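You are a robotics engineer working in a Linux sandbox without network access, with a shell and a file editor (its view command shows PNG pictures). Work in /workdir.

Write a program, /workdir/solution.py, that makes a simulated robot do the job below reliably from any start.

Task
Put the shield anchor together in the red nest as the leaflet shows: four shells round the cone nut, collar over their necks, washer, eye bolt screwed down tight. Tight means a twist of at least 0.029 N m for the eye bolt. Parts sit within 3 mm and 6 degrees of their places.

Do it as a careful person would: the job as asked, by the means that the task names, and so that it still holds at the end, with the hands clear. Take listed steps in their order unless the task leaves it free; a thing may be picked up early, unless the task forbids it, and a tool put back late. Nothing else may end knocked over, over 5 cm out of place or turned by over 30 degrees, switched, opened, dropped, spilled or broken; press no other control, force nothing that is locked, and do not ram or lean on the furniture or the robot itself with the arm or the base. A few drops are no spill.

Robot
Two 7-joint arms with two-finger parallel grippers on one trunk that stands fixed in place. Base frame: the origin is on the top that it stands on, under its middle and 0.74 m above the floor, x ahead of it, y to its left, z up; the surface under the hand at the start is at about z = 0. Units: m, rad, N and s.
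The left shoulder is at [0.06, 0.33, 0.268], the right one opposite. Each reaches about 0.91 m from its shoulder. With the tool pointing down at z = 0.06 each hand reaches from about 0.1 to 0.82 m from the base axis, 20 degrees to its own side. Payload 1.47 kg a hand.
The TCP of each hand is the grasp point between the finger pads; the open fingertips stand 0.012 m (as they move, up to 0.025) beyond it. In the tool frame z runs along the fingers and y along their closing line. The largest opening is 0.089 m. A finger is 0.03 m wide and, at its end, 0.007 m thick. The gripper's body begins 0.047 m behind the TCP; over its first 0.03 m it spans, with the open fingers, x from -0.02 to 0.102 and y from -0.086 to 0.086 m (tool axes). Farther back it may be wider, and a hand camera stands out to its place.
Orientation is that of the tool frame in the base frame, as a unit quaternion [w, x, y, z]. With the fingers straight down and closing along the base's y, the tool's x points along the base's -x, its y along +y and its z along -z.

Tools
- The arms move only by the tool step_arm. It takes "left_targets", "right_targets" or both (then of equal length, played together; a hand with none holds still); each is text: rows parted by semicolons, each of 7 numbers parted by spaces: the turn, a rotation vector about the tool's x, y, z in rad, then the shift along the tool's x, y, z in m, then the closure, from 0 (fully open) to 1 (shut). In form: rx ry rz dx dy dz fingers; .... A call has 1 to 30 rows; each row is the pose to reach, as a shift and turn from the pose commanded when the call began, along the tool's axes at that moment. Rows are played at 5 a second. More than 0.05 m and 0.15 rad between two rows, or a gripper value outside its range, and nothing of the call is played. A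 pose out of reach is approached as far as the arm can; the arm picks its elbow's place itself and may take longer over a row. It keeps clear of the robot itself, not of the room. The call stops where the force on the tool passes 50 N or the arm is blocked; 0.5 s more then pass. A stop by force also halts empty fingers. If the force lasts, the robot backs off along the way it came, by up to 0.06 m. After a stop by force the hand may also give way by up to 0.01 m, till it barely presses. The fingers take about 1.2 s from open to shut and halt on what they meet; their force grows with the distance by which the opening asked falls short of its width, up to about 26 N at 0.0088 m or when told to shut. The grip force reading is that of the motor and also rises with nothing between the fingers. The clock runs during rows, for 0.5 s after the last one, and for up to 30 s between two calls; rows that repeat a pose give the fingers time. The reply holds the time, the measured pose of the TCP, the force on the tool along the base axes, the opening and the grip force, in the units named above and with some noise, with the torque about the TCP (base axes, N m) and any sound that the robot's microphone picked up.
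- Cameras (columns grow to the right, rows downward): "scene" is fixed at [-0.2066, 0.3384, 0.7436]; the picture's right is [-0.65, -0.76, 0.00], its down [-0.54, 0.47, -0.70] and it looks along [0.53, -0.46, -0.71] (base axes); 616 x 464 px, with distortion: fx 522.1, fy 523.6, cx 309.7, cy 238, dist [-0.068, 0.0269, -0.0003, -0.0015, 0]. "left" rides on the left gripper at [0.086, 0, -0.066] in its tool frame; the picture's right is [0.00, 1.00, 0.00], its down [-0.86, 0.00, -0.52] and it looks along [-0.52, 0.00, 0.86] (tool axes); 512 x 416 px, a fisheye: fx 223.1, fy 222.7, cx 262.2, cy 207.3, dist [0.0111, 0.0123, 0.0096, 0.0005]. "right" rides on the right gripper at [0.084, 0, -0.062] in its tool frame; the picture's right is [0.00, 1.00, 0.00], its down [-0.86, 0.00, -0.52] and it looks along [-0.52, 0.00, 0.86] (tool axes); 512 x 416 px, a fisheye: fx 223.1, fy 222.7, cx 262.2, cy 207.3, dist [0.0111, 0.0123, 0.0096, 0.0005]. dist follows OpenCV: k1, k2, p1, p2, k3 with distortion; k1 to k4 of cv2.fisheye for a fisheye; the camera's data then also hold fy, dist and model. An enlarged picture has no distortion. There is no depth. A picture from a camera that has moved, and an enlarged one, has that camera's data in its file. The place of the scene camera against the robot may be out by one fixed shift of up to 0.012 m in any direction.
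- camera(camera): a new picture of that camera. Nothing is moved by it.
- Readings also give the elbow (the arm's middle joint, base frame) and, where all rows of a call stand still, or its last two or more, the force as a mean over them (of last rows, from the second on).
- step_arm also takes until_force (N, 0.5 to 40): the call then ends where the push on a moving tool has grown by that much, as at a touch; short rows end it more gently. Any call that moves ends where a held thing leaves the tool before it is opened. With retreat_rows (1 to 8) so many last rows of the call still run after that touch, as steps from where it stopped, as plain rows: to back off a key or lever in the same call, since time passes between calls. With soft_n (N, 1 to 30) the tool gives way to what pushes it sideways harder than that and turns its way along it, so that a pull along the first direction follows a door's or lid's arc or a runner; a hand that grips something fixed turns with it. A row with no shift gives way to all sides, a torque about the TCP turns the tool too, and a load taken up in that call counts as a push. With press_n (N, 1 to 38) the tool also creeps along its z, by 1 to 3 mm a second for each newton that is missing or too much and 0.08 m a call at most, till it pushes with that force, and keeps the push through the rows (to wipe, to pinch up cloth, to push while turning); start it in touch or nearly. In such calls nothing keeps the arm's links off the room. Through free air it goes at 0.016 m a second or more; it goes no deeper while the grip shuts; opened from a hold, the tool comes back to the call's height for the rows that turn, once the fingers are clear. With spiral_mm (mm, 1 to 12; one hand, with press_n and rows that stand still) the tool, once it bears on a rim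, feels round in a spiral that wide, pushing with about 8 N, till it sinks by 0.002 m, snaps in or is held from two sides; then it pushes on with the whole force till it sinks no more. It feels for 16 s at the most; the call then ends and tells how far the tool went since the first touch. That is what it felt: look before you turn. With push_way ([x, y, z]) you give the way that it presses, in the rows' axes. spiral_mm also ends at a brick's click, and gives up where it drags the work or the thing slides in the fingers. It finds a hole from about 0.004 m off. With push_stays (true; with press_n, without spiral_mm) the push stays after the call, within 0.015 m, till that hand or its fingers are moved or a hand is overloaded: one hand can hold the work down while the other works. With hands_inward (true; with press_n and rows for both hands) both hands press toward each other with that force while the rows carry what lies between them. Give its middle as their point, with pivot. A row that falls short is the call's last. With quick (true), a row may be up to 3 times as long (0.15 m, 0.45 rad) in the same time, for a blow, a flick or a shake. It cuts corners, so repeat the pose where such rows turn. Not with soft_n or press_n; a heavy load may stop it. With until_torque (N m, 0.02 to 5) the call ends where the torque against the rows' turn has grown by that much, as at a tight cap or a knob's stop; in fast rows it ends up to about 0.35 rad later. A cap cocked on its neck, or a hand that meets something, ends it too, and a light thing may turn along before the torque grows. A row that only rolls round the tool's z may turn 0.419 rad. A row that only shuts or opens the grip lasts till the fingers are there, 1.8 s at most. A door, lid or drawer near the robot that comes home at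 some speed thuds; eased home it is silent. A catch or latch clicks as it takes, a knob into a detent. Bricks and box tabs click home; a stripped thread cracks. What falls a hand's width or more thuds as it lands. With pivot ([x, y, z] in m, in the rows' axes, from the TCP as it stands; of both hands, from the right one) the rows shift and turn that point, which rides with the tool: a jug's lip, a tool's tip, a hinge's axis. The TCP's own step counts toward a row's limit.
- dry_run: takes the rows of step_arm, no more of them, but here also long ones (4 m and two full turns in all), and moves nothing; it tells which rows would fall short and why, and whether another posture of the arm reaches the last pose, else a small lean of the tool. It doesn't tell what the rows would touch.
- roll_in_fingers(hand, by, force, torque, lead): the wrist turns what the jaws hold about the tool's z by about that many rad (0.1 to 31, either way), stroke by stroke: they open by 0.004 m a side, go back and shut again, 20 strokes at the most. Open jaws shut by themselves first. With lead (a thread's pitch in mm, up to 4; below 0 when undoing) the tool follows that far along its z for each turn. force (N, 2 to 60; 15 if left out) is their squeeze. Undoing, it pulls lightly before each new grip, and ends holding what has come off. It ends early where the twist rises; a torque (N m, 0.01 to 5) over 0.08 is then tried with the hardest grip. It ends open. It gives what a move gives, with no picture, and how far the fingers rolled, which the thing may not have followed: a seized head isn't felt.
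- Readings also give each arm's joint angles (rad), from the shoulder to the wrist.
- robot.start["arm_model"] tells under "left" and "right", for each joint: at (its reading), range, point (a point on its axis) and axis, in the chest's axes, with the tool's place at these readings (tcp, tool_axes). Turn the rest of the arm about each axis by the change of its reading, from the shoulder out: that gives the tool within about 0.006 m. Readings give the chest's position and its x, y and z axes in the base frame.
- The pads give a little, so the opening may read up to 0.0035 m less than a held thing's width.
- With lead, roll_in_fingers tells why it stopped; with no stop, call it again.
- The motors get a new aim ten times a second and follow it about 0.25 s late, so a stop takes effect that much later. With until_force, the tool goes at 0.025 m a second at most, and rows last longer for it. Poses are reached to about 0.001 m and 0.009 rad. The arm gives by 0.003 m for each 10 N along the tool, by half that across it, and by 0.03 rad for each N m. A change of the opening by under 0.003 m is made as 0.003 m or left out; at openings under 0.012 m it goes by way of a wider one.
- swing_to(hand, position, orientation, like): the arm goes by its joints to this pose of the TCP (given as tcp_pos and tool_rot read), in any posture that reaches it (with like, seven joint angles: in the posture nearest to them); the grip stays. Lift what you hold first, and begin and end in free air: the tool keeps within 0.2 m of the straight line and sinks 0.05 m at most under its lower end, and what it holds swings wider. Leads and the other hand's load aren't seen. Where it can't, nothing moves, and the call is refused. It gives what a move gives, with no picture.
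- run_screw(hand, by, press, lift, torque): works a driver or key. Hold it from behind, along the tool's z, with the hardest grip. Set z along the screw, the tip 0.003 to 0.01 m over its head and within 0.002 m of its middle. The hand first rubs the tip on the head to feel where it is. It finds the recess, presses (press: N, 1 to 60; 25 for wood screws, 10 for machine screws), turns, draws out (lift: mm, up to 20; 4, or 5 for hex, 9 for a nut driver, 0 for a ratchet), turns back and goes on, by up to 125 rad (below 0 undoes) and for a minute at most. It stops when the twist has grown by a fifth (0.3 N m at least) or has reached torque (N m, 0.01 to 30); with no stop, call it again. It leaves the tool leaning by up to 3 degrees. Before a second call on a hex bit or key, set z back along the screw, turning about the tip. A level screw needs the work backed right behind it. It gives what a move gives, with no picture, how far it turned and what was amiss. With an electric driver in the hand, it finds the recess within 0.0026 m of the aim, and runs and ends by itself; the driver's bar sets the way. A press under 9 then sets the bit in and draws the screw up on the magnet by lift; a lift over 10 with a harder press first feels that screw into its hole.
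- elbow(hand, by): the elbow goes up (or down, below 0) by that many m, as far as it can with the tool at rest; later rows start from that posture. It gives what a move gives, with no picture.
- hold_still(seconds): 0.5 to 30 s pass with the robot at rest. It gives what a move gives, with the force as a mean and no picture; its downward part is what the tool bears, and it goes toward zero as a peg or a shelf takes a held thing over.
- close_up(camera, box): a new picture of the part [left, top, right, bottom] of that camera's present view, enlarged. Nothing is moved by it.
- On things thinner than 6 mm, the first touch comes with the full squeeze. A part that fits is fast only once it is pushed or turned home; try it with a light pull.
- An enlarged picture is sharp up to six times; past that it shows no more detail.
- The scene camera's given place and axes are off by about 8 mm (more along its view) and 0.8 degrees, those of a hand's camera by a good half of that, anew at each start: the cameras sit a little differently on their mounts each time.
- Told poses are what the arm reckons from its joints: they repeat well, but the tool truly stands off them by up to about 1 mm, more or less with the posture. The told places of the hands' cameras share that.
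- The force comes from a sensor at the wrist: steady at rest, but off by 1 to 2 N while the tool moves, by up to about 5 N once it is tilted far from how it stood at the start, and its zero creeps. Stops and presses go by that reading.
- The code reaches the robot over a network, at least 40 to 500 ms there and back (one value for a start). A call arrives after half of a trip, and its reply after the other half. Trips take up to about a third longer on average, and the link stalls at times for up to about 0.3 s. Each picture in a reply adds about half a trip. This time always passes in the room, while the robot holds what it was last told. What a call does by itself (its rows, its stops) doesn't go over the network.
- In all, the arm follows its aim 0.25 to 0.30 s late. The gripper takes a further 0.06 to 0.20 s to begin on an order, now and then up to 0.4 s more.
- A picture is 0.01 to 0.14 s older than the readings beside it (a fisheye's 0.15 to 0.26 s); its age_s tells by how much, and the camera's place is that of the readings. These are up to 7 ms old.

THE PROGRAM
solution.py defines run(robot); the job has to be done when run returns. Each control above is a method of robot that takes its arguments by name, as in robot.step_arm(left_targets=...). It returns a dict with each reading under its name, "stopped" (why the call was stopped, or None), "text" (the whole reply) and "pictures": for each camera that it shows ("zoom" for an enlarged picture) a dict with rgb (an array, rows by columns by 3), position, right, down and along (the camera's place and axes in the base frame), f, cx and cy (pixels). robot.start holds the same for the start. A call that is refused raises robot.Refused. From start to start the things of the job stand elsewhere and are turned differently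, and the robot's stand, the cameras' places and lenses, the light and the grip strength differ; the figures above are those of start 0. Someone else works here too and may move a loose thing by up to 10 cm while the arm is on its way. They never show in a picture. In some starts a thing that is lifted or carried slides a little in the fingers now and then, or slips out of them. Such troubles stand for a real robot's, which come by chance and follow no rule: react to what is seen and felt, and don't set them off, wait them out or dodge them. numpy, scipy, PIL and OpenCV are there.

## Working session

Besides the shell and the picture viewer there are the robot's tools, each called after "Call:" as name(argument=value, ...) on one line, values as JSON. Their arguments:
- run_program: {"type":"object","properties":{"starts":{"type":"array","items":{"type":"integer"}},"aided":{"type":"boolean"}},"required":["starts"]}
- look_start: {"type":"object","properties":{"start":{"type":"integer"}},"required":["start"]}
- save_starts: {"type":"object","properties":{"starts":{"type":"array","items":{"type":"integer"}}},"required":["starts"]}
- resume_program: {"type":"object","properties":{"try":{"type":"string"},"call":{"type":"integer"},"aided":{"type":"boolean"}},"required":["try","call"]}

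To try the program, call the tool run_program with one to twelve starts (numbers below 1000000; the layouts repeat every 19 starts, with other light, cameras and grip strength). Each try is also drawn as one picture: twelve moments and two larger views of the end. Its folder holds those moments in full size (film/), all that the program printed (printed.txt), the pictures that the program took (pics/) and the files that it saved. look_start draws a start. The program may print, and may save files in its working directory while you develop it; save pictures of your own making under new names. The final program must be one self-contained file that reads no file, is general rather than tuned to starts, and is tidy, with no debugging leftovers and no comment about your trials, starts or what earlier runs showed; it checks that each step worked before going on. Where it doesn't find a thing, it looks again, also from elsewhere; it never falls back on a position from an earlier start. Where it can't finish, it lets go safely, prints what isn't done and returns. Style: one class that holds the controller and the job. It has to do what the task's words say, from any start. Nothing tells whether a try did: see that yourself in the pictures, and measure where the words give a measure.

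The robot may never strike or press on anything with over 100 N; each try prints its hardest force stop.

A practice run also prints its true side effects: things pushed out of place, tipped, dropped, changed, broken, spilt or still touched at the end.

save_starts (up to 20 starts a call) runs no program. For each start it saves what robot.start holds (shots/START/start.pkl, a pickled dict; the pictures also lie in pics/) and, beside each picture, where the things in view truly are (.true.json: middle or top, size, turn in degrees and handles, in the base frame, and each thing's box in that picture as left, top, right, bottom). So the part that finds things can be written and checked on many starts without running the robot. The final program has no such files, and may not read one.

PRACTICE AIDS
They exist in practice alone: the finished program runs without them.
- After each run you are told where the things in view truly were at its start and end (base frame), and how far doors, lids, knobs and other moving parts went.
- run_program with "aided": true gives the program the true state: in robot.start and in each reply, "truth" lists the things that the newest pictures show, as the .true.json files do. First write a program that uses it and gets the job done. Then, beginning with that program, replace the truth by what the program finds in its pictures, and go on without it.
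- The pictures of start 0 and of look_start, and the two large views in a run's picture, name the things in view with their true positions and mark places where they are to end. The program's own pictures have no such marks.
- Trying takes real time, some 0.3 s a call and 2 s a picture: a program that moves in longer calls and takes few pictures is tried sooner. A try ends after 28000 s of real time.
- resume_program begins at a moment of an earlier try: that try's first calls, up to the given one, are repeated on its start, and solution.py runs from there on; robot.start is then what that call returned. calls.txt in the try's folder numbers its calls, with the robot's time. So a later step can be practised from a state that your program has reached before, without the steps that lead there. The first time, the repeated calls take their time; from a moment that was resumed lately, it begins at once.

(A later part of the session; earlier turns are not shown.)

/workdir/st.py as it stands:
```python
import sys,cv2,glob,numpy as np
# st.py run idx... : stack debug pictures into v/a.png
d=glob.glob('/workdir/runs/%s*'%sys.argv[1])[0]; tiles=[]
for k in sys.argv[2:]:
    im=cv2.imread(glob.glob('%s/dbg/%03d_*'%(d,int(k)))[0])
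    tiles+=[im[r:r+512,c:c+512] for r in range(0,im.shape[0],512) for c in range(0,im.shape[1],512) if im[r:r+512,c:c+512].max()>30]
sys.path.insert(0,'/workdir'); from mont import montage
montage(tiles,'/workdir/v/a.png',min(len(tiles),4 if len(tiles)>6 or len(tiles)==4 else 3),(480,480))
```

```bash
cd /workdir && sed -n 1,124p runs/032_start132/log.txt | grep -v "dry\|tops" | cut -c1-230
```

```text
   12 #4 INSTALL cone nut
   12 #4 survey for cone nut
   20 #9   cal left 0.94 [ -2.1   1.7 -10.4   0.2  -0.2   0.1]
   30 #14   cal right 0.97 [-4.5  0.3  5.2 -0.2 -0.1 -0.1]
   57 #34    search BOLT [ -38.1 -147.5   17.5] tilt(-72.2 17.8 +0) hd162 m0.47/0 M0.80 [1]
   57 #34    search COLLAR [ -47.7 -145.5   11.5] tilt(36.8 -53.2 +0) hd-53 m0.40/0 M0.85 
   57 #36    search NUT [ 172.4 -311.5   -0.1] tilt(0.0 0.1 +1) hd3 m0.61/0 M1.13 [2]
   57 #38    search NUT [ 240.  -191.     3.7] tilt(15.3 4.9 +1) hd-3 m0.31/0 M0.70 
   57 #38    search COLLAR [ 239.2 -192.2   -0.1] tilt(0.1 0.1 +1) hd-2 m0.56/0 M1.20 [3]
  131 #72    search BOLT [ -38.7 -146.1   17.4] tilt(-72.3 17.7 +0) hd162 m0.51/0 M0.95 [4]
  131 #72    aloft BOLT bolt holder 4 [ -39.8 -146.8   16.2] tilt(-72.4 17.6 +0) hd162 m0.64/0 [5]
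  131 #72    leaflet [ 343.3 -118.5   -0.1] tilt(-0.0 -0.1 +1) hd2 m0.00/0
  131 #72    nest [163.7  -5.5  -0.3] tilt(-0.1 -0.1 +1) hd-0 m0.75/0
  131 #72    bolt holder [ 110.9 -161.1    0. ] tilt(0.0 -0.1 +1) hd-71 m0.88/0
  131 #72    shell holder [270.5 194.4  -0.1] tilt(0.0 -0.0 +1) hd157 m0.87/0
  131 #72    cone nut [ 172.4 -311.5   -0.1] tilt(0.0 0.1 +1) hd3 m0.61/0
  131 #72    shell 1 [261.  233.3  13.9] tilt(-0.1 0.1 +1) hd156 m0.75/0
  131 #72    shell 2 [235.7 174.6  14. ] tilt(-0.1 0.1 +1) hd157 m0.71/0
  131 #72    shell 3 [323.5 206.2  13.9] tilt(-0.1 0.1 +1) hd156 m0.73/0
  131 #72    shell 4 [298.3 147.5  14. ] tilt(-0.2 0.1 +1) hd155 m0.80/0
  131 #72    collar [ 239.2 -192.2   -0.1] tilt(0.1 0.1 +1) hd-2 m0.56/0
  131 #72    washer [  87.4 -205.    23. ] tilt(0.3 -0.1 +1) hd-71 m0.92/0
  131 #72    eye bolt [ -39.8 -146.8   16.2] tilt(-72.4 17.6 +0) hd162 m0.64/0
  151 #75   plan left cost 1.48 gap 30.0 elbow 315 fold 2.48 wrist 0.97 open 34 top polar [651.2 -80.   53.   98.3 -18.2  -2.7]
  162 #78   locate cone nut [ 175.2 -306.9   -0.2] tilt(0.2 -0.0 +1) hd1 m0.90/0 [6]
  162 #79   plan left cost 1.46 gap 30.0 elbow 143 fold 1.39 wrist 0.99 open 34 top polar [647.2 -79.7  53.   95.6 -18.5  -1.7]
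  173 #85   locate cone nut [ 175.3 -306.7   -0.1] tilt(-0.5 -0.4 +1) hd2 m0.84/0 [7]
  183 #92   took cone nut top left  w19.2
  183 #93   plan left cost 0.36 gap 30.0 elbow 362 fold 2.57 wrist 0.71 open 0  polar [351.2 -72.8  63.4  72.7 -17.5   5.4]
  187 #95   plan right cost 1.56 gap 30.0 elbow 234 fold 2.68 wrist 1.43 open 89  polar [252.5  33.2 221.2 -93.2   0.    0. ]
  190 #98   sight cone nut [164.2  -5.9  59. ] tilt(-0.7 0.5 +1) hd-15 m0.82/0 nest [163.1  -4.4  -0.2] tilt(-0.1 -0.1 +1) hd-0 m0.74/0 slid [ 0.3 -0.1  0.9 -0.1 -0.6 -0. ] [8]
  199 #102    stop: stopped in row 15 (left hand): the force on the tool changed by as much as was asked; the commanded pose now lies on the
  199 #102   touched; to go [-0.3  0.1 -4.8] tcp z 65.5
  201 #105   sight cone nut [163.7  -4.5  58.1] tilt(0.8 -0.1 +1) hd-16 m0.86/0 nest [163.5  -5.   -0.2] tilt(-0.1 -0.1 +1) hd-0 m0.74/0 slid [ 0.3 -0.4 -0.  -0.3  0.9 -0.4] [9]
  210 #109    stop: stopped in row 15 (left hand): the force on the tool changed by as much as was asked; the commanded pose now lies on the
  210 #109   touched; to go [-0.1  0.1 -4.5] tcp z 65.2
  212 #112   sight cone nut [162.7  -4.8  58.6] tilt(0.2 -0.2 +1) hd-15 m0.86/0 nest [163.4  -4.6  -0.3] tilt(-0.0 -0.1 +1) hd-0 m0.76/0 slid [-0.4  0.3 -0.3  0.3  0.   0.3] [10]
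  221 #116    stop: stopped in row 16 (left hand): the force on the tool changed by as much as was asked; the commanded pose now lies on the
  221 #116   touched; to go [ 0.4  0.1 -4.7] tcp z 65.5
  223 #117 TROUBLE in put_in : the cone nut does not go in 
  223 #117 RECOVER cone nut False
  223 #117 INSTALL cone nut
  226 #119   plan left cost 0.54 gap 30.0 elbow 362 fold 2.51 wrist 0.89 open 0  polar [349.7 -72.9  62.8  43.  -12.2  13.2]
  229 #121   plan right cost 1.74 gap 30.0 elbow 223 fold 2.59 wrist 1.46 open 89  polar [254.   23.3 255.  -83.3  -0.    0. ]
  232 #124   sight cone nut [163.1  -5.   58.3] tilt(0.5 -0.2 +1) hd-45 m0.82/0 nest [163.5  -4.4  -0.1] tilt(-0.0 -0.1 +1) hd-0 m0.76/0 slid [-0.1 -0.7  0.1 -0.2  0.6  0.1] [11]
  241 #128    stop: stopped in row 15 (left hand): the force on the tool changed by as much as was asked; the commanded pose now lies on the
  241 #128   touched; to go [-0.4  0.1 -4.4] tcp z 65.3
  243 #131   sight cone nut [162.8  -3.5  58.2] tilt(0.6 -0.5 +1) hd-45 m0.83/0 nest [163.2  -4.3  -0. ] tilt(0.0 -0.1 +1) hd-0 m0.75/0 slid [-0.4 -0.2 -0.1 -0.1  0.6  0.5] [12]
  252 #135    stop: stopped in row 15 (left hand): the force on the tool changed by as much as was asked; the commanded pose now lies on the
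  252 #135   touched; to go [ 0.5  0.  -4.1] tcp z 65.1
  254 #138   sight cone nut [163.   -4.7  58.4] tilt(-0.5 0.2 +1) hd-46 m0.83/0 nest [163.4  -4.5   0.1] tilt(0.0 -0.1 +1) hd-0 m0.75/0 slid [ 0.3  0.1 -0.2  0.  -0.8 -0.7] [13]
  264 #142    stop: stopped in row 15 (left hand): the force on the tool changed by as much as was asked; the commanded pose now lies on the
  264 #142   touched; to go [-0.  -0.1 -4.2] tcp z 65.5
  266 #143 TROUBLE in put_in : the cone nut does not go in 
  266 #143 RECOVER cone nut False
  266 #143 INSTALL cone nut
  268 #145   plan left cost 0.54 gap 30.0 elbow 385 fold 2.72 wrist 0.49 open 0  polar [349.7 -72.9  63.3 103.3 -17.2  -3.8]
  272 #147   plan right cost 2.08 gap 30.0 elbow 233 fold 2.68 wrist 1.43 open 89  polar [252.7  33.4 221.2 -93.4   0.    0. ]
  275 #150   sight cone nut [162.7  -4.3  60. ] tilt(0.9 0.5 +1) hd16 m0.84/0 nest [163.5  -4.8  -0.1] tilt(0.0 -0.1 +1) hd-0 m0.79/0 slid [-0.3  0.8  0.8 -0.   1.   1.1] [14]
  283 #153    stop: stopped in row 16 (left hand): the force on the tool changed by as much as was asked; the commanded pose now lies on the
  283 #153   touched; to go [-0.1  0.6 -4.7] tcp z 65.1
  285 #156   sight cone nut [163.6  -5.1  58.3] tilt(0.7 0.5 +1) hd14 m0.86/0 nest [163.7  -4.9  -0. ] tilt(0.0 -0.2 +1) hd0 m0.77/0 slid [-0.2 -0.1 -0.  -0.1  0.9 -0.5] [15]
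  294 #160    stop: stopped in row 16 (left hand): the force on the tool changed by as much as was asked; the commanded pose now lies on the
  294 #160   touched; to go [-0.2 -0.1 -4.7] tcp z 65.1
  296 #163   sight cone nut [163.8  -5.3  58.3] tilt(0.9 0.4 +1) hd15 m0.86/0 nest [163.9  -5.   -0. ] tilt(0.0 -0.2 +1) hd-0 m0.77/0 slid [-0.5 -0.4 -0.2 -0.4  0.9 -0.6] [16]
  306 #167    stop: stopped in row 15 (left hand): the force on the tool changed by as much as was asked; the commanded pose now lies on the
  306 #167   touched; to go [ 0.1  0.5 -4.2] tcp z 64.8
  308 #168 TROUBLE in put_in : the cone nut does not go in 
  308 #168 RECOVER cone nut True
  308 #168 PUT DOWN
  311 #170   plan left cost 2.00 gap 26.1 elbow 401 fold 2.66 wrist 0.67 open 0  polar [408.  -54.   51.  -90.    9.2   0. ]
  327 #174   release left [293.6  -5.3   0.7] tilt(4.5 3.3 +1) hd-160 m0.86/0 F [-0.8  0.8  4.4]
  331 #176 INSTALL cone nut
  331 #176 survey for cone nut
  332 #177   TUCKED left [0.2708, 0.3779, 0.4731] [0.13, 0.31, 0.5571]
  391 #219    search BOLT [ -37.8 -147.8   17.5] tilt(-72.2 17.8 +0) hd162 m0.50/0 M0.86 [17]
  391 #219    search NUT [ -38.2 -144.2   13.7] tilt(-32.0 57.1 +0) hd122 m0.31/0 M0.60 
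  391 #219    search COLLAR [ -36.6 -150.2   13.2] tilt(-36.8 53.2 +0) hd127 m0.40/0 M0.88 
  391 #221    search COLLAR [ 239.5 -192.3   -0. ] tilt(0.1 0.1 +1) hd-2 m0.56/0 M1.21 [18]
  391 #223    search NUT [294.3  -6.6   0.1] tilt(-0.0 0.0 +1) hd0 m0.48/0 M1.05 [19]
  391 #223    search COLLAR [293.5  -3.7  -0.2] tilt(0.1 0.1 +1) hd1 m0.35/0 M0.83 
  391 #223    aloft BOLT nest 5 [188.7 -70.8  48.3] tilt(48.2 14.5 -1) hd19 m0.16/0 
  391 #223    aloft BOLT bolt holder 5 [ -38.9 -146.9   16.8] tilt(-72.3 17.7 +0) hd162 m0.60/0 [20]
  391 #223    leaflet [ 343.5 -118.6   -0.1] tilt(-0.1 -0.0 +1) hd2 m0.00/0
  391 #223    nest [163.5  -5.5  -0. ] tilt(-0.0 -0.2 +1) hd-0 m0.74/0
  391 #223    bolt holder [ 111.1 -161.3   -0.1] tilt(0.0 -0.0 +1) hd-71 m0.86/0
  391 #223    shell holder [270.7 194.3  -0.2] tilt(0.0 -0.0 +1) hd157 m0.89/0
  391 #223    cone nut [294.3  -6.6   0.1] tilt(-0.0 0.0 +1) hd0 m0.48/0
  391 #223    shell 1 [261.3 233.2  13.9] tilt(-0.2 0.1 +1) hd157 m0.78/0
  391 #223    shell 2 [236.  174.5  13.9] tilt(-0.2 0.2 +1) hd157 m0.72/0
  391 #223    shell 3 [323.8 206.2  13.9] tilt(-0.2 0.0 +1) hd156 m0.74/0
  391 #223    shell 4 [298.6 147.5  13.8] tilt(-0.2 0.1 +1) hd155 m0.80/0
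  391 #223    collar [ 239.5 -192.3   -0. ] tilt(0.1 0.1 +1) hd-2 m0.56/0
  391 #223    washer [  87.6 -205.1   22.9] tilt(0.2 0.0 +1) hd-71 m0.91/0
  391 #223    eye bolt [ -38.9 -146.9   16.8] tilt(-72.3 17.7 +0) hd162 m0.60/0
  446 #226   plan right cost 0.23 gap 27.9 elbow 299 fold 2.53 wrist 0.54 open 34 top polar [399.3  54.1  52.1   6.2  -0.   -0. ]
  454 #229   locate cone nut [295.6  -6.8   0.2] tilt(-0.2 -0.1 +1) hd-2 m0.83/0 [21]
  454 #230   plan right cost 0.12 gap 26.5 elbow 295 fold 2.50 wrist 0.54 open 34 top polar [399.8  53.9  52.1   4.4  -0.   -0. ]
  465 #236   locate cone nut [295.1  -7.2   0.1] tilt(-0.3 -0.2 +1) hd-2 m0.94/0 [22]
  476 #243   took cone nut top right  w19.6
  476 #244   plan right cost 0.25 gap 30.0 elbow 312 fold 2.70 wrist 0.58 open 0  polar [340.6  72.3  62.5 -72.5  -0.    0. ]
  479 #246   plan left cost 1.56 gap 30.0 elbow 276 fold 2.67 wrist 1.35 open 89  polar [258.5 -35.3 221.2  95.3   0.   -0. ]
  482 #249   sight cone nut [164.9  -7.4  59.8] tilt(-0.3 0.3 +1) hd-57 m0.80/0 nest [166.3  -5.5   0.7] tilt(-0.1 -0.2 +1) hd-0 m0.79/0 slid [ 1.5  0.2  1.4  0.  -0.3  2.8] [23]
  491 #253   release right [166.4  -5.2  14.3] tilt(-0.3 -0.0 +1) hd-60 m0.80/0 F [-0.9 -0.9  6.4]
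  495 #257   sight cone nut [163.6  -5.2  12.6] tilt(-0.2 0.2 +1) hd-59 m0.72/0 nest [166.6  -5.5   0.9] tilt(-0.1 -0.2 +1) hd-0 m0.64/0  [24]
  495 #257 TROUBLE in put_in : the cone nut does not sit right 
  495 #257 RECOVER cone nut False
  495 #257   release right  F [-0.5 -0.1  0. ]
  506 #261   plan left cost 1.71 gap 30.0 elbow 268 fold 2.59 wrist 1.39 open 89  polar [261.1 -25.  255.   85.   -0.   -0. ]
  509 #263   plan right cost 2.11 gap 28.4 elbow 262 fold 2.79 wrist 1.51 open 89  polar [ 200.    35.8  221.2 -110.8    0.     0. ]
  512 #266   sight cone nut [164.5  -3.5  10.3] tilt(0.2 -0.2 +1) hd-59 m0.59/0 nest [166.2  -7.4   0.9] tilt(-0.1 -0.1 +1) hd-0 m0.53/0  [25]
  512 #266 INSTALL cone nut
```

```bash
cd /workdir && sed -n 141,206p runs/032_start126/log.txt | grep -v "dry" | cut -c1-230; echo =====; grep -n -A16 "INSTALL cone nut" runs/032_start133/log.txt | grep -v dry | tail -20 | cut -c1-200; grep -n "sight cone\|touched" runs/032_start133/log.txt | head -20| cut -c1-200; cat src/p2_models.py | sed -n 1,154p
```

```text
  594 #379 GATHER shell 4
  601 #381   TUCKED right [0.248, -0.371, 0.4953] [0.1248, -0.3239, 0.558]
  613 #385   plan left cost 0.22 gap 30.0 elbow 320 fold 2.63 wrist 0.74 open 47  polar [350.8 -54.2 115.8 -35.6  -0.   -0. ]
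  618 #389   sight shell 4 [267.2  44.2  17.7] tilt(-0.2 0.0 +1) hd-2 m0.91/0 nest [266.5  43.9   0. ] tilt(0.2 0.0 +1) hd0 m0.79/0  [37]
  618 #389       tops [-0.8  0.2 46.9]/1.00 [ -0.2  -8.6 109.7]/0.89 [  0.    8.6 109.6]/0.87 [ -8.7   0.4 109.7]/0.80
  631 #397   fingers 26.92948113111195 27.099999999999998 F [ 0.  -0.2 -0.2]
  640 #402   fingers 26.92948113111195 27.099999999999998 F [ 0.  -0.1 -0.1]
  641 #403   release left  F [ 0.1  0.1 -0.2]
  642 #407   sight shell 4 [265.1  43.9  17.9] tilt(-0.0 0.0 +1) hd-1 m0.82/0 nest [264.7  44.5   0. ] tilt(0.2 0.0 +1) hd0 m0.86/0  [38]
  642 #407       tops [-0.4  0.2 46.9]/0.89 [ -0.2  -8.9 109.6]/0.80 [ -0.1   7.6 109.7]/0.83 [ -8.8  -0.2 109.5]/0.87
  642 #407   gathered None
  642 #407 INSTALL collar
  653 #410   plan left cost 0.51 gap 14.7 elbow 303 fold 2.50 wrist 0.75 open 41 top polar [396.  -88.   31.4  12.4  -2.5   9. ]
  662 #413   locate collar [ 72.6 -70.6   1.7] tilt(0.3 -1.1 +1) hd2 m0.84/0 [39]
  662 #414   plan left cost 0.47 gap 17.0 elbow 267 fold 2.34 wrist 0.77 open 41 top polar [397.7 -88.3  31.5  14.8  -2.6  10. ]
  674 #421   locate collar [ 72.7 -71.    1.6] tilt(0.5 -1.7 +1) hd3 m0.67/0 [40]
  683 #428   took collar top left  w26.4
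  683 #429   plan left cost 0.21 gap 30.0 elbow 299 fold 2.55 wrist 0.92 open 0  polar [349.9 -55.  127.3  70.2  -8.6   3.1]
  684 #430 TROUBLE in travel : the left hand fell short of its goal 
  684 #430 RECOVER collar False
  684 #430   ELBOW OUT right
  684 #431 REFUSED swing_to it found no way there; nothing moved
  688 #433 INSTALL collar
  688 #433 GATHER shell 4
  694 #436   plan right cost 0.23 gap 30.0 elbow 320 fold 2.50 wrist 0.75 open 47  polar [426.8  61.3 115.8 -61.1  -0.   -0. ]
  702 #441   sight shell 4 [266.   44.   18.1] tilt(-0.2 1.8 +1) hd-1 m0.85/0 nest [265.5  45.9  -0. ] tilt(0.1 0.0 +1) hd0 m0.89/0  [41]
  702 #441       tops [-0.8  0.1 46.8]/0.67 [ -0.5  -8.2 109.6]/0.81 [ -0.3   8.9 109.7]/0.92 [ -8.9   0.5 109.6]/0.90
  712 #446   fingers 26.92948113111195 26.4 F [ 0.4  1.1 -0.9]
  720 #451   fingers 26.92948113111195 26.4 F [ 0.4  0.7 -1. ]
  722 #452   release right  F [ 0.1  0.6 -1.2]
  723 #456   sight shell 4 [266.7  45.2  17.3] tilt(-0.1 0.1 +1) hd1 m0.77/0 nest [266.2  44.9  -0. ] tilt(0.1 0.1 +1) hd-0 m0.75/0  [42]
  723 #456       tops [-1.   0.1 46.8]/1.00 [ -0.4  -8.8 109.2]/0.63 [ -0.2   8.7 109.3]/0.81 [ -8.7   0.4 109.3]/0.71
  723 #456   gathered None
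  733 #459   plan left cost 0.36 gap 30.0 elbow 262 fold 2.58 wrist 0.97 open 0  polar [352.5 -54.8 127.2  99.8  -9.   -1.6]
  737 #461   plan right cost 1.43 gap 30.0 elbow 268 fold 2.48 wrist 1.29 open 89  polar [366.1  31.  271.2 -91.    0.    0. ]
  740 #465   sight collar [270.4  45.8 131.9] tilt(-2.6 -1.9 +1) hd118 m0.68/0 nest [266.8  44.9   0.1] tilt(0.2 0.1 +1) hd0 m0.78/0 slid [-0.8 -2.8  1.2 -2.8 -0.5 -1.8] [43]
  740 #465       tops [-0.8  0.2 46.6]/0.75 [ -0.7  -8.6 109.1]/0.86 [ -0.4   8.6 109.4]/0.91 [ -9.1  -0.1 109.3]/0.91 [  8.7  -0.1 109.1]/0.88
  748 #469    stop: stopped in row 7 (left hand): the force on the tool changed by as much as was asked; the commanded pose now lies on the 
  748 #469   touched; to go [-0.1  0.1 -7.8] tcp z 132.2
  749 #473   sight collar [266.6  46.5 126. ] tilt(3.1 3.7 +1) hd120 m0.43/0 nest [267.   45.1   0.1] tilt(0.2 0.1 +1) hd0 m0.77/0 slid [ 0.5 -1.  -4.5  4.9  1.6  0.2] [44]
  749 #473       tops [-1.1  0.  46.5]/0.75 [ -0.6  -8.7 109.1]/0.86 [ -0.    8.8 109.4]/0.91 [ -8.9   0.1 109. ]/0.83 [  8.6  -0.2 108.9]/0.89
  759 #477   release left [267.6  44.5  99.8] tilt(0.2 0.3 +1) hd120 m0.43/0 F [-0.6  0.2  6. ]
  762 #482   sight collar [265.1  44.3  99.4] tilt(0.3 0.8 +1) hd120 m0.40/0 nest [265.8  45.2  -0.1] tilt(0.2 0.1 +1) hd0 m0.72/0  [45]
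  762 #482       tops [-1.   0.3 46.6]/1.00 [ -0.4  -8.5 109.1]/0.71 [  0.2   7.9 109.6]/0.77 [ -8.7  -0.2 109.2]/0.60 [  7.8  -0.3 108.9]/0.73
  762 #482 TROUBLE in put_in : the collar does not sit right 
  762 #482 RECOVER collar False
  762 #482   release left  F [ 0.1  0.3 -0.6]
  777 #486   plan left cost 1.35 gap 30.0 elbow 253 fold 2.48 wrist 1.32 open 89  polar [328.5 -17.5 271.2  77.5  -0.   -0. ]
  780 #488   plan right cost 1.64 gap 30.0 elbow 277 fold 2.46 wrist 1.36 open 89  polar [367.8  24.1 305.  -84.1  -0.    0. ]
  783 #492   sight collar [265.7  43.8  99.1] tilt(0.4 0.2 +1) hd119 m0.39/0 nest [266.7  43.9  -0.3] tilt(0.2 0.0 +1) hd0 m0.73/0  [46]
  783 #492       tops [-1.   0.1 46.8]/0.80 [ -0.6  -8.3 109.2]/0.70 [  0.    8.7 109.8]/0.80 [ -9.    0.5 109.2]/0.76 [  7.6  -0.3 108.9]/0.82
  783 #492 INSTALL collar
  783 #492 survey for collar
  834 #533    search BOLT [244.7 -30.6  17.7] tilt(58.8 -30.7 +0) hd-31 m0.73/0 M1.24 [47]
  834 #533    search COLLAR [254.6 -38.5  13.1] tilt(-61.8 28.1 +0) hd152 m0.73/0 M1.14 [48]
  834 #533    aloft COLLAR nest 6 [284.3 -43.   28.2] tilt(-17.7 -12.9 -1) hd-148 m0.36/0 
  834 #533    aloft COLLAR bolt holder 6 [279.1 -44.6  12.3] tilt(2.3 -36.9 +1) hd123 m0.40/0 
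  834 #533    aloft COLLAR shell holder 5 [305.   78.9  11.6] tilt(-76.6 0.4 +0) hd180 m0.31/0 
  907 #566    aloft COLLAR nest 6 [210.4 122.1  37.9] tilt(-59.4 -30.0 +0) hd-150 m0.31/0 
  907 #566    aloft COLLAR bolt holder 5 [278.  -48.4  20.1] tilt(12.1 -53.9 +1) hd-75 m0.40/0 
  907 #566    aloft COLLAR shell holder 4 [292.3  76.8   8.5] tilt(83.0 6.4 +0) hd6 m0.27/0 
  966 #601    aloft COLLAR nest 6 [284.3 -54.8  34.6] tilt(-7.2 33.8 -1) hd122 m0.35/0 
  966 #601    aloft COLLAR bolt holder 6 [278.5 -48.2  15.5] tilt(6.6 -37.3 +1) hd113 m0.43/0 
  966 #601    aloft COLLAR shell holder 5 [292.5  47.4   6.9] tilt(-73.6 -3.2 +0) hd-177 m0.54/0 [49]
  966 #601 TROUBLE in survey : the collar is not to be seen 
  966 #601 RECOVER collar True
=====
16-   54 #40    shell 1 [224.5 186.3  13.8] tilt(0.0 0.0 +1) hd154 m0.83/0
17-   54 #40    shell 2 [195.3 129.1  13.8] tilt(-0.0 0.1 +1) hd152 m0.83/0
--
44:  152 #85 INSTALL cone nut
45-  155 #87   plan left cost 0.32 gap 27.3 elbow 291 fold 2.54 wrist 0.54 open 0  polar [394.4 -58.3  61.8  40.8   0.5  -0.8]
46-  158 #89   plan right cost 1.56 gap 30.0 elbow 258 fold 2.62 wrist 1.25 open 89  polar [285.5  23.7 221.2 -98.7   0.    0. ]
47-  160 #92   sight cone nut [265.9  -6.9  58.8] tilt(-0.0 -0.0 +1) hd45 m0.75/0 nest [265.1  -8.    0. ] tilt(-0.1 0.1 +1) hd-0 m0.78/0 slid [ 0.4 -0.1  0.   0.   0.   0.4] [11]
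48-  160 #92       tops
49-  169 #96    stop: stopped in row 16 (left hand): the force on the tool changed by as much as was asked; the commanded pose now lies on the
50-  169 #96   touched; to go [-0.4 -0.2 -2.7] tcp z 62.6
51-  169 #96   release left [265.5  -7.6  13.3] tilt(0.1 -0.2 +1) hd45 m0.75/0 F [-0.2  0.3  0.2]
52-  172 #100   sight cone nut [264.9  -7.7  12.1] tilt(0.4 -0.1 +1) hd43 m0.91/0 nest [265.1  -7.8  -0.2] tilt(-0.1 0.1 +1) hd-0 m0.82/0  [12]
53-  172 #100       tops
54-  172 #100 INSTALL shell 1
55-  180 #103   plan right cost 0.31 gap 30.0 elbow 304 fold 2.49 wrist 0.96 open 20 top polar [543.3  73.2 123.5  -9.7  -0.    0. ]
56-  187 #107   locate shell 1 [225.3 187.5  14. ] tilt(-0.3 0.4 +1) hd155 m0.89/0 [13]
57-  187 #108   plan right cost 0.23 gap 30.0 elbow 219 fold 1.87 wrist 0.97 open 20 top polar [544.8  73.3 123.5  -8.3  -0.    0. ]
58-  195 #115   locate shell 1 [225.2 187.9  13.9] tilt(-0.1 0.3 +1) hd157 m0.81/0 [14]
59-  205 #122   took shell 1 top right  w4.8
60-  205 #123   plan right cost 0.22 gap 30.0 elbow 301 fold 2.47 wrist 0.81 open 0  polar [389.3  58.2 135.5 -58.3  -0.    0. ]
30:  129 #66   sight cone nut [265.1  -9.6  58.7] tilt(0.7 0.1 +1) hd75 m0.79/0 nest [265.7  -7.3  -0.2] tilt(-0.1 0.0 +1) hd-0 m0.76/0 slid [-2.4  0.7  0.5  0.6  0.3  0.3] [8]
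33:  135 #70   touched; to go [ -0.   -0.1 -23.9] tcp z 83.7
34:  137 #73   sight cone nut [265.1  -7.4  58.8] tilt(0.6 0.4 +1) hd77 m0.80/0 nest [265.6  -7.5  -0.1] tilt(-0.1 0.0 +1) hd-0 m0.78/0 slid [-0.4  0.2  0.   0.3  0.1  1.8] [9]
37:  143 #77   touched; to go [  0.1   0.2 -24.1] tcp z 84.0
38:  144 #80   sight cone nut [265.3  -7.6  59. ] tilt(0.2 -0.0 +1) hd75 m0.81/0 nest [265.7  -7.4  -0.1] tilt(-0.2 0.0 +1) hd-0 m0.79/0 slid [ 0.4 -0.5  0.1 -0.  -0.   0.4] [10]
41:  150 #84   touched; to go [  0.    0.1 -23.7] tcp z 83.5
47:  160 #92   sight cone nut [265.9  -6.9  58.8] tilt(-0.0 -0.0 +1) hd45 m0.75/0 nest [265.1  -8.    0. ] tilt(-0.1 0.1 +1) hd-0 m0.78/0 slid [ 0.4 -0.1  0.   0.   0.   0.4] [11]
50:  169 #96   touched; to go [-0.4 -0.2 -2.7] tcp z 62.6
52:  172 #100   sight cone nut [264.9  -7.7  12.1] tilt(0.4 -0.1 +1) hd43 m0.91/0 nest [265.1  -7.8  -0.2] tilt(-0.1 0.1 +1) hd-0 m0.82/0  [12]
129:  516 #329   touched; to go [-0.1 -0.2 -1.2] tcp z 127.8
# ------------------------------------------------------------------------------ models

OPEN = 88.8                       # the widest opening of the fingers
WIDE = 75.0                       # an opening at which the fingers clear the eye all round
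PAD_GIVE = 4.0                    # by how much the opening may read less than what is held
PITCH = 2.0                       # of the eye bolt's thread
STROKE = (1.9, -1.7)              # the tool's twists between which it turns the eye
TIGHT = 0.029                     # the least twist of the eye bolt, in N m
WIND_UP = 0.26                    # how far past whole turns from where it was put in the eye bolt comes tight
ELBOW_ROOM = 480.0                # how far out to its side an elbow may go with no fear of a wall
HOME = (-0.57, -0.87, 0.14, 2.48, 0.11, 1.52, 1.08)        # the joint angles of a parked arm, its elbow tucked in
ELBOW_OUT = (0.5, -1.04, -0.49, 2.46, -0.42, 1.66, 1.77)   # the same, its elbow held away from the other arm
LYING = (0, PI / 2, 0)            # the turn that lays a part's own z along x
FLIPPED = (PI, 0, 0)
SPINS = np.arange(-PI, PI, PI / 12)
LEANS = (0, -0.16, 0.16, -0.32, 0.32, -0.6, 0.6)


def fingertip(width):
    """How far the fingertips stand beyond the TCP at this opening."""
    return np.sqrt(55 ** 2 - ((width - 17) / 2) ** 2) - 31


def finger_outline():
    """Those edges of the open fingers that the hand's own camera sees well."""
    ends = [((16.7, 2.5, 0), (16.7, 6.4, 0), 1), ((16.7, 6.94, -2), (16.7, 6.94, -35), 2.5),
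            ((16.7, 2.5, -37.3), (16.7, 6.4, -37.3), 1.3), ((15.5, 0, -5), (15.5, 0, -33), 3.5),
            ((-13.7, 0, -4), (-13.7, 0, -33), 2.5), ((11, 0, 1.18), (-11, 0, 1.18), 2.2),
            ((11, 0, -36.1), (-11, 0, -36.1), 2.8)]
    edges = np.vstack([line(*end) for end in ends]) + (0, 44.35, 8.66, 0, 0, 0, 0)
    return solid(np.vstack([edges, edges * (1, -1, 1, 1, -1, 1, 1)]), lambda points: np.ones(len(points)))


@lru_cache(None)
def hand_shape(width):
    """The fingers, their links, the body, the camera and the wrist, in the tool frame."""
    y, z = width / 2, fingertip(width)
    finger = joined(block((-15, y, z - 38), (15, y + 7, z), 4),
                    block((-8, y + 7, z - 38), (8, y + 14, z - 11), 6),
                    block((-13, y, z - 56), (13, y + 22, z - 38), 8),
                    block((-17, 0.6 * y + 5, -47), (17, 0.85 * y + 38, z - 56), 10))
    return joined(finger, moved(finger, turn=(0, 0, PI)),
                  block((-20, -0.6 * y - 59, -80), (20, 0.6 * y + 59, -47), 12),
                  block((-38, -58, -150), (38, 58, -72), 16),
                  block((66, -17, -82), (102, 17, -47), 12),
                  block((38, -9, -130), (92, 9, -82), 16),
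                  post(48, -300, -150, 30))


def kind(shape, colour='brass', rests=(), twins=(), headings=(-PI, PI), step=3.0, round=False, **handling):
    """What is known of a sort of thing: its shape, its colour, the ways it may lie, and the
    turns about its middle after which it looks much the same.

    A part also has its seat, the height at which it ends up in the nest; the heights over
    that at which it enters and is let go; and its grips.
    """
    points = np.random.default_rng(0).uniform(shape.low - 6, shape.high + 6, (40000, 3))
    depth, corners = shape.distance(points), shape.edges[:, :3]
    return Record(shape=shape, colour=colour, rests=rests or [frame()], twins=twins, headings=headings,
                  step=step, round=round, size=norm(np.ptp(corners, axis=0) + 14) / 2,
                  middle=(corners.min(0) + corners.max(0)) / 2, body=points[depth < 0][:48],
                  halo=points[(depth > 4) & (depth < 7)][:48], **handling)


def grip(end, centre, bite, width, spins=SPINS, leans=(0,), shifts=(0,), fuss=1):
    """A way to hold a part: by which end and where, how far the fingertips go past that, and the
    width between them; how it may be turned about the part's axis, leant, and shifted up the
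    axis; and how much a lean speaks against it."""
    return Record(end=end, centre=np.array(centre), bite=bite, width=width, fuss=fuss,
                  ways=grid(spins, leans, shifts))


SHELL_SLOTS = [frame((x - 9.5, y, 14)) for x in (-34, 34) for y in (-32, 32)]
WASHER_PEG = frame((34, -36, 23))

MAST_FOOT = kind(joined(post(47, 0, 55, 8), post(34, 55, 84, 8), block((-125, -26, 84), (70, 26, 105))))
MAST = kind(post(22, 105, 600, 15))
ARM_FOOT = kind(lathe([(0, 0), (64, 0), (64, 12), (50, 12), (50, 180), (85, 200), (85, 320), (0, 320)], 12))
NEST = kind(joined(drilled(block((-22, -22, 8.5), (22, 22, 37), 4),
                           lathe([(0, 12.5), (13.15, 12.5), (13.15, 35), (15.45, 37), (15.45, 40), (0, 40)], 3)),
                   block((-22, -54, 0), (22, 54, 8.5)),
                   *[moved(post(7.5, 8.5, 14, 8), (0, y, 0)) for y in (-38, 38)]),
            'red', headings=(-PI / 2, PI / 2), step=4.0)
SHELL_HOLDER = kind(joined(block((-62, -58, 0), (62, 58, 14), 8),
                           *[block((x - 8.8, y - 15, 14), (x + 8.8, y + 15, 38), 10)
                             for x in (-34, 34) for y in (-32, 32)]),
                    headings=(PI / 2, 3 * PI / 2), step=6.0)
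BOLT_HOLDER = kind(joined(block((-66, -66, 0), (66, 66, 14), 8),
                          drilled(block((12, 12, 14), (60, 60, 58), 6), moved(post(8.4, 14, 58.05, 4), (36, 36, 0))),
                          moved(post(5.3, 14, 28, 6), (34, -36, 0))), step=6.0)
LEAFLET = kind(moved(block((0, -211, 0), (2, 211, 298), 14), (0, 0, 3), (0, 0.52, 0)),
               None, headings=(-0.5, 0.5), step=16.0)

NUT = kind(lathe([(8.5, 0), (13, 0), (13, 5), (10.8, 5), (9.4, 35), (8.5, 35)], 2.0),
           rests=[frame(), frame((0, 0, 35), FLIPPED), frame((-17, 0, 13.5), (0, PI / 2 + 0.12, 0))],
           round=True, seat=12.5, entry=28, release=0,
           grips=[grip('top', (0, 0, 35), 9, 19.4, leans=LEANS), grip('bottom', (0, 0, 0), 9, 26),
                  grip('side', (0, 0, 6), 8, 26, leans=LEANS, shifts=(0, -10, 10))])
SHELL = kind(lathe([(11, 0), *[(12.8, rib) for rib in (0, 8, 16, 24, 32)], (12.8, 82), (11.1, 82), (11.1, 90),
                    (9.5, 92), (8.3, 92), (8.3, 33), (9.7, 30)], 2.0, gap=0.55),
             rests=[frame((-46, 0, 12.8), LYING), frame((46, 0, -6.2), (0, -PI / 2, 0)), frame()],
             twins=PI * np.eye(3), seat=17.5, entry=25, release=10.5,
             grips=[grip('top', (8.68, 0, 92), 8, 4.8, (PI / 2, -PI / 2), (0, -0.25, 0.25), fuss=14),
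                    grip('bottom', (10.5, 0, 0), 8, 4.6, (PI / 2, -PI / 2)),
                    *[grip('side', (9.4, 0, 40), 6, width, grid((spin, spin + PI), (-0.4, -0.2, 0, 0.2, 0.4)).sum(1),
                           LEANS, (0, -16, -32, 20, 42)) for spin, width in ((0, 17.3), (PI / 2, 6.6))]])
SLEEVE = kind(post(12.8, 38, 99))                                 # the four shells together in the nest
COLLAR = kind(lathe([(11.3, 0), (13.15, 0), (13.15, 11), (12.15, 12), (8.7, 12), (8.7, 10), (11.3, 10)], 2.0),
              rests=[frame(), frame((0, 0, 12), FLIPPED), frame((-6, 0, 13.15), LYING)], twins=[FLIPPED],
              round=True, seat=99.5, entry=13, release=0,
              grips=[grip('top', (0, 0, 12), 9, 26.3, leans=LEANS), grip('bottom', (0, 0, 0), 4, 26.3),
                     grip('side', (0, 0, -11), 8, 26.3, shifts=(0, 8, 17, 26))])
WASHER = kind(lathe([(8.5, 0), (15, 0), (15, 3), (8.5, 3)], 2.0),
              rests=[frame(), frame((-1.5, 0, 15), LYING)], round=True, seat=111.5, entry=7, release=0,
              grips=[grip('top', (0, 0, 3), 7, 30, leans=LEANS),
                     grip('side', (0, 0, -13), 6, 30, leans=LEANS, shifts=(6, 14, 22))])
BOLT = kind(joined(lathe([(0, -80), (6.8, -80), (7.8, -78.5), (7.8, 0), (17.5, 0), (17.5, 4), (11, 11), (0, 11)], 3),
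                   moved(ring(24.3, 6.2), (0, 0, 36.5), (PI / 2, 0, 0))),
            rests=[*[frame((0, 0, 17.5), LYING) @ frame(turn=(0, 0, PI / 2 + roll)) for roll in (-0.4, 0, 0.4)],
                   frame((0, 0, 80))],
            seat=115.5, entry=82, release=12,
            grips=[grip('top', (0, 0, 67), 32, 12.4, (0, PI)),
                   grip('side', (0, 0, -21), 9, 15.2, leans=LEANS, shifts=(0, -12, -24, -36))])


def thing(name, sort, pose=None):
    return Record(name=name, kind=sort, shape=sort.shape, pose=pose, match=0.0)


def adopt(item, found):
    item.pose, item.match = found.pose, found.match


def middle(item):
    return carry(item.pose, item.kind.middle)


def turned(pose, sort, turn):
    """The pose of such a thing after a turn about its middle, given in its own axes."""
    return pose @ frame(sort.middle, turn) @ frame(-sort.middle)


def top(item):
    return carry(item.pose, item.kind.grips[0].centre)


def loosened(item, shift, tilt, spin=None, lift=None, axes=None):
    """The thing, with the slack for a fit: sideways, up, and about the level and upright axes."""
    item.axes = frame(middle(item)) if axes is None else axes
    item.slack = np.array([shift, shift, shift if lift is None else lift,
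                           tilt, tilt, tilt if spin is None else spin])
    return item
```

```bash
cd /workdir && python st.py 032_start132 23 24 25 && cp v/a.png v/a132.png && python st.py 032_start126 43 44 45 46 && cp v/a.png v/a126.png; cat dev/fake.py; cat dev/rp.py
```

```text
import sys,pickle,glob,json,cv2,time,copy,resource
sys.path.insert(0,'/workdir/dev'); sys.path.insert(0,'/workdir')
from rp import replay
import numpy as np
np.set_printoptions(precision=2,suppress=True,linewidth=200)
cv2.setNumThreads(1)
class Done(BaseException): pass
def dec(r):
    r=dict(r)
    if r.get('pictures'): r['pictures']={k:dict(p,rgb=cv2.imdecode(p['rgb'],1)) for k,p in r['pictures'].items()}
    return r
class Fake:
    class Refused(Exception): pass
    def __init__(s,R): s.R=R; s.k=0; s.start=dec(R[0][2])
    def __getattr__(s,name):
        def call(**kw):
            s.k+=1
            if s.k>=len(s.R) or s.R[s.k][0]!=name: raise Done()
            return dec(s.R[s.k][2])
        return call
def code(run=None):
    src=open('/workdir/runs/%s/solution.py'%run).read().split('# ===== development only')[0] if run else ''.join(open(f).read() for f in sorted(glob.glob('/workdir/src/p[1-5]*.py')))
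    G={}; exec(compile(src,'sol','exec'),G); return G
def rss(): return resource.getrusage(resource.RUSAGE_SELF).ru_maxrss//1024
import pickle,glob,cv2,sys
def replay(run):
    f=open(glob.glob('/workdir/runs/%s*'%run)[0]+'/replay.pkl','rb'); out=[]
    while True:
        try: out.append(pickle.load(f))
        except EOFError: return out
if __name__=='__main__':
    R=replay(sys.argv[1])
    for k in map(int,sys.argv[2:]):
        n,kw,r=R[k]; print(k,n,{a:b for a,b in kw.items() if 'targets' not in a},r['text'].replace('\n',' | ')[:900])
```

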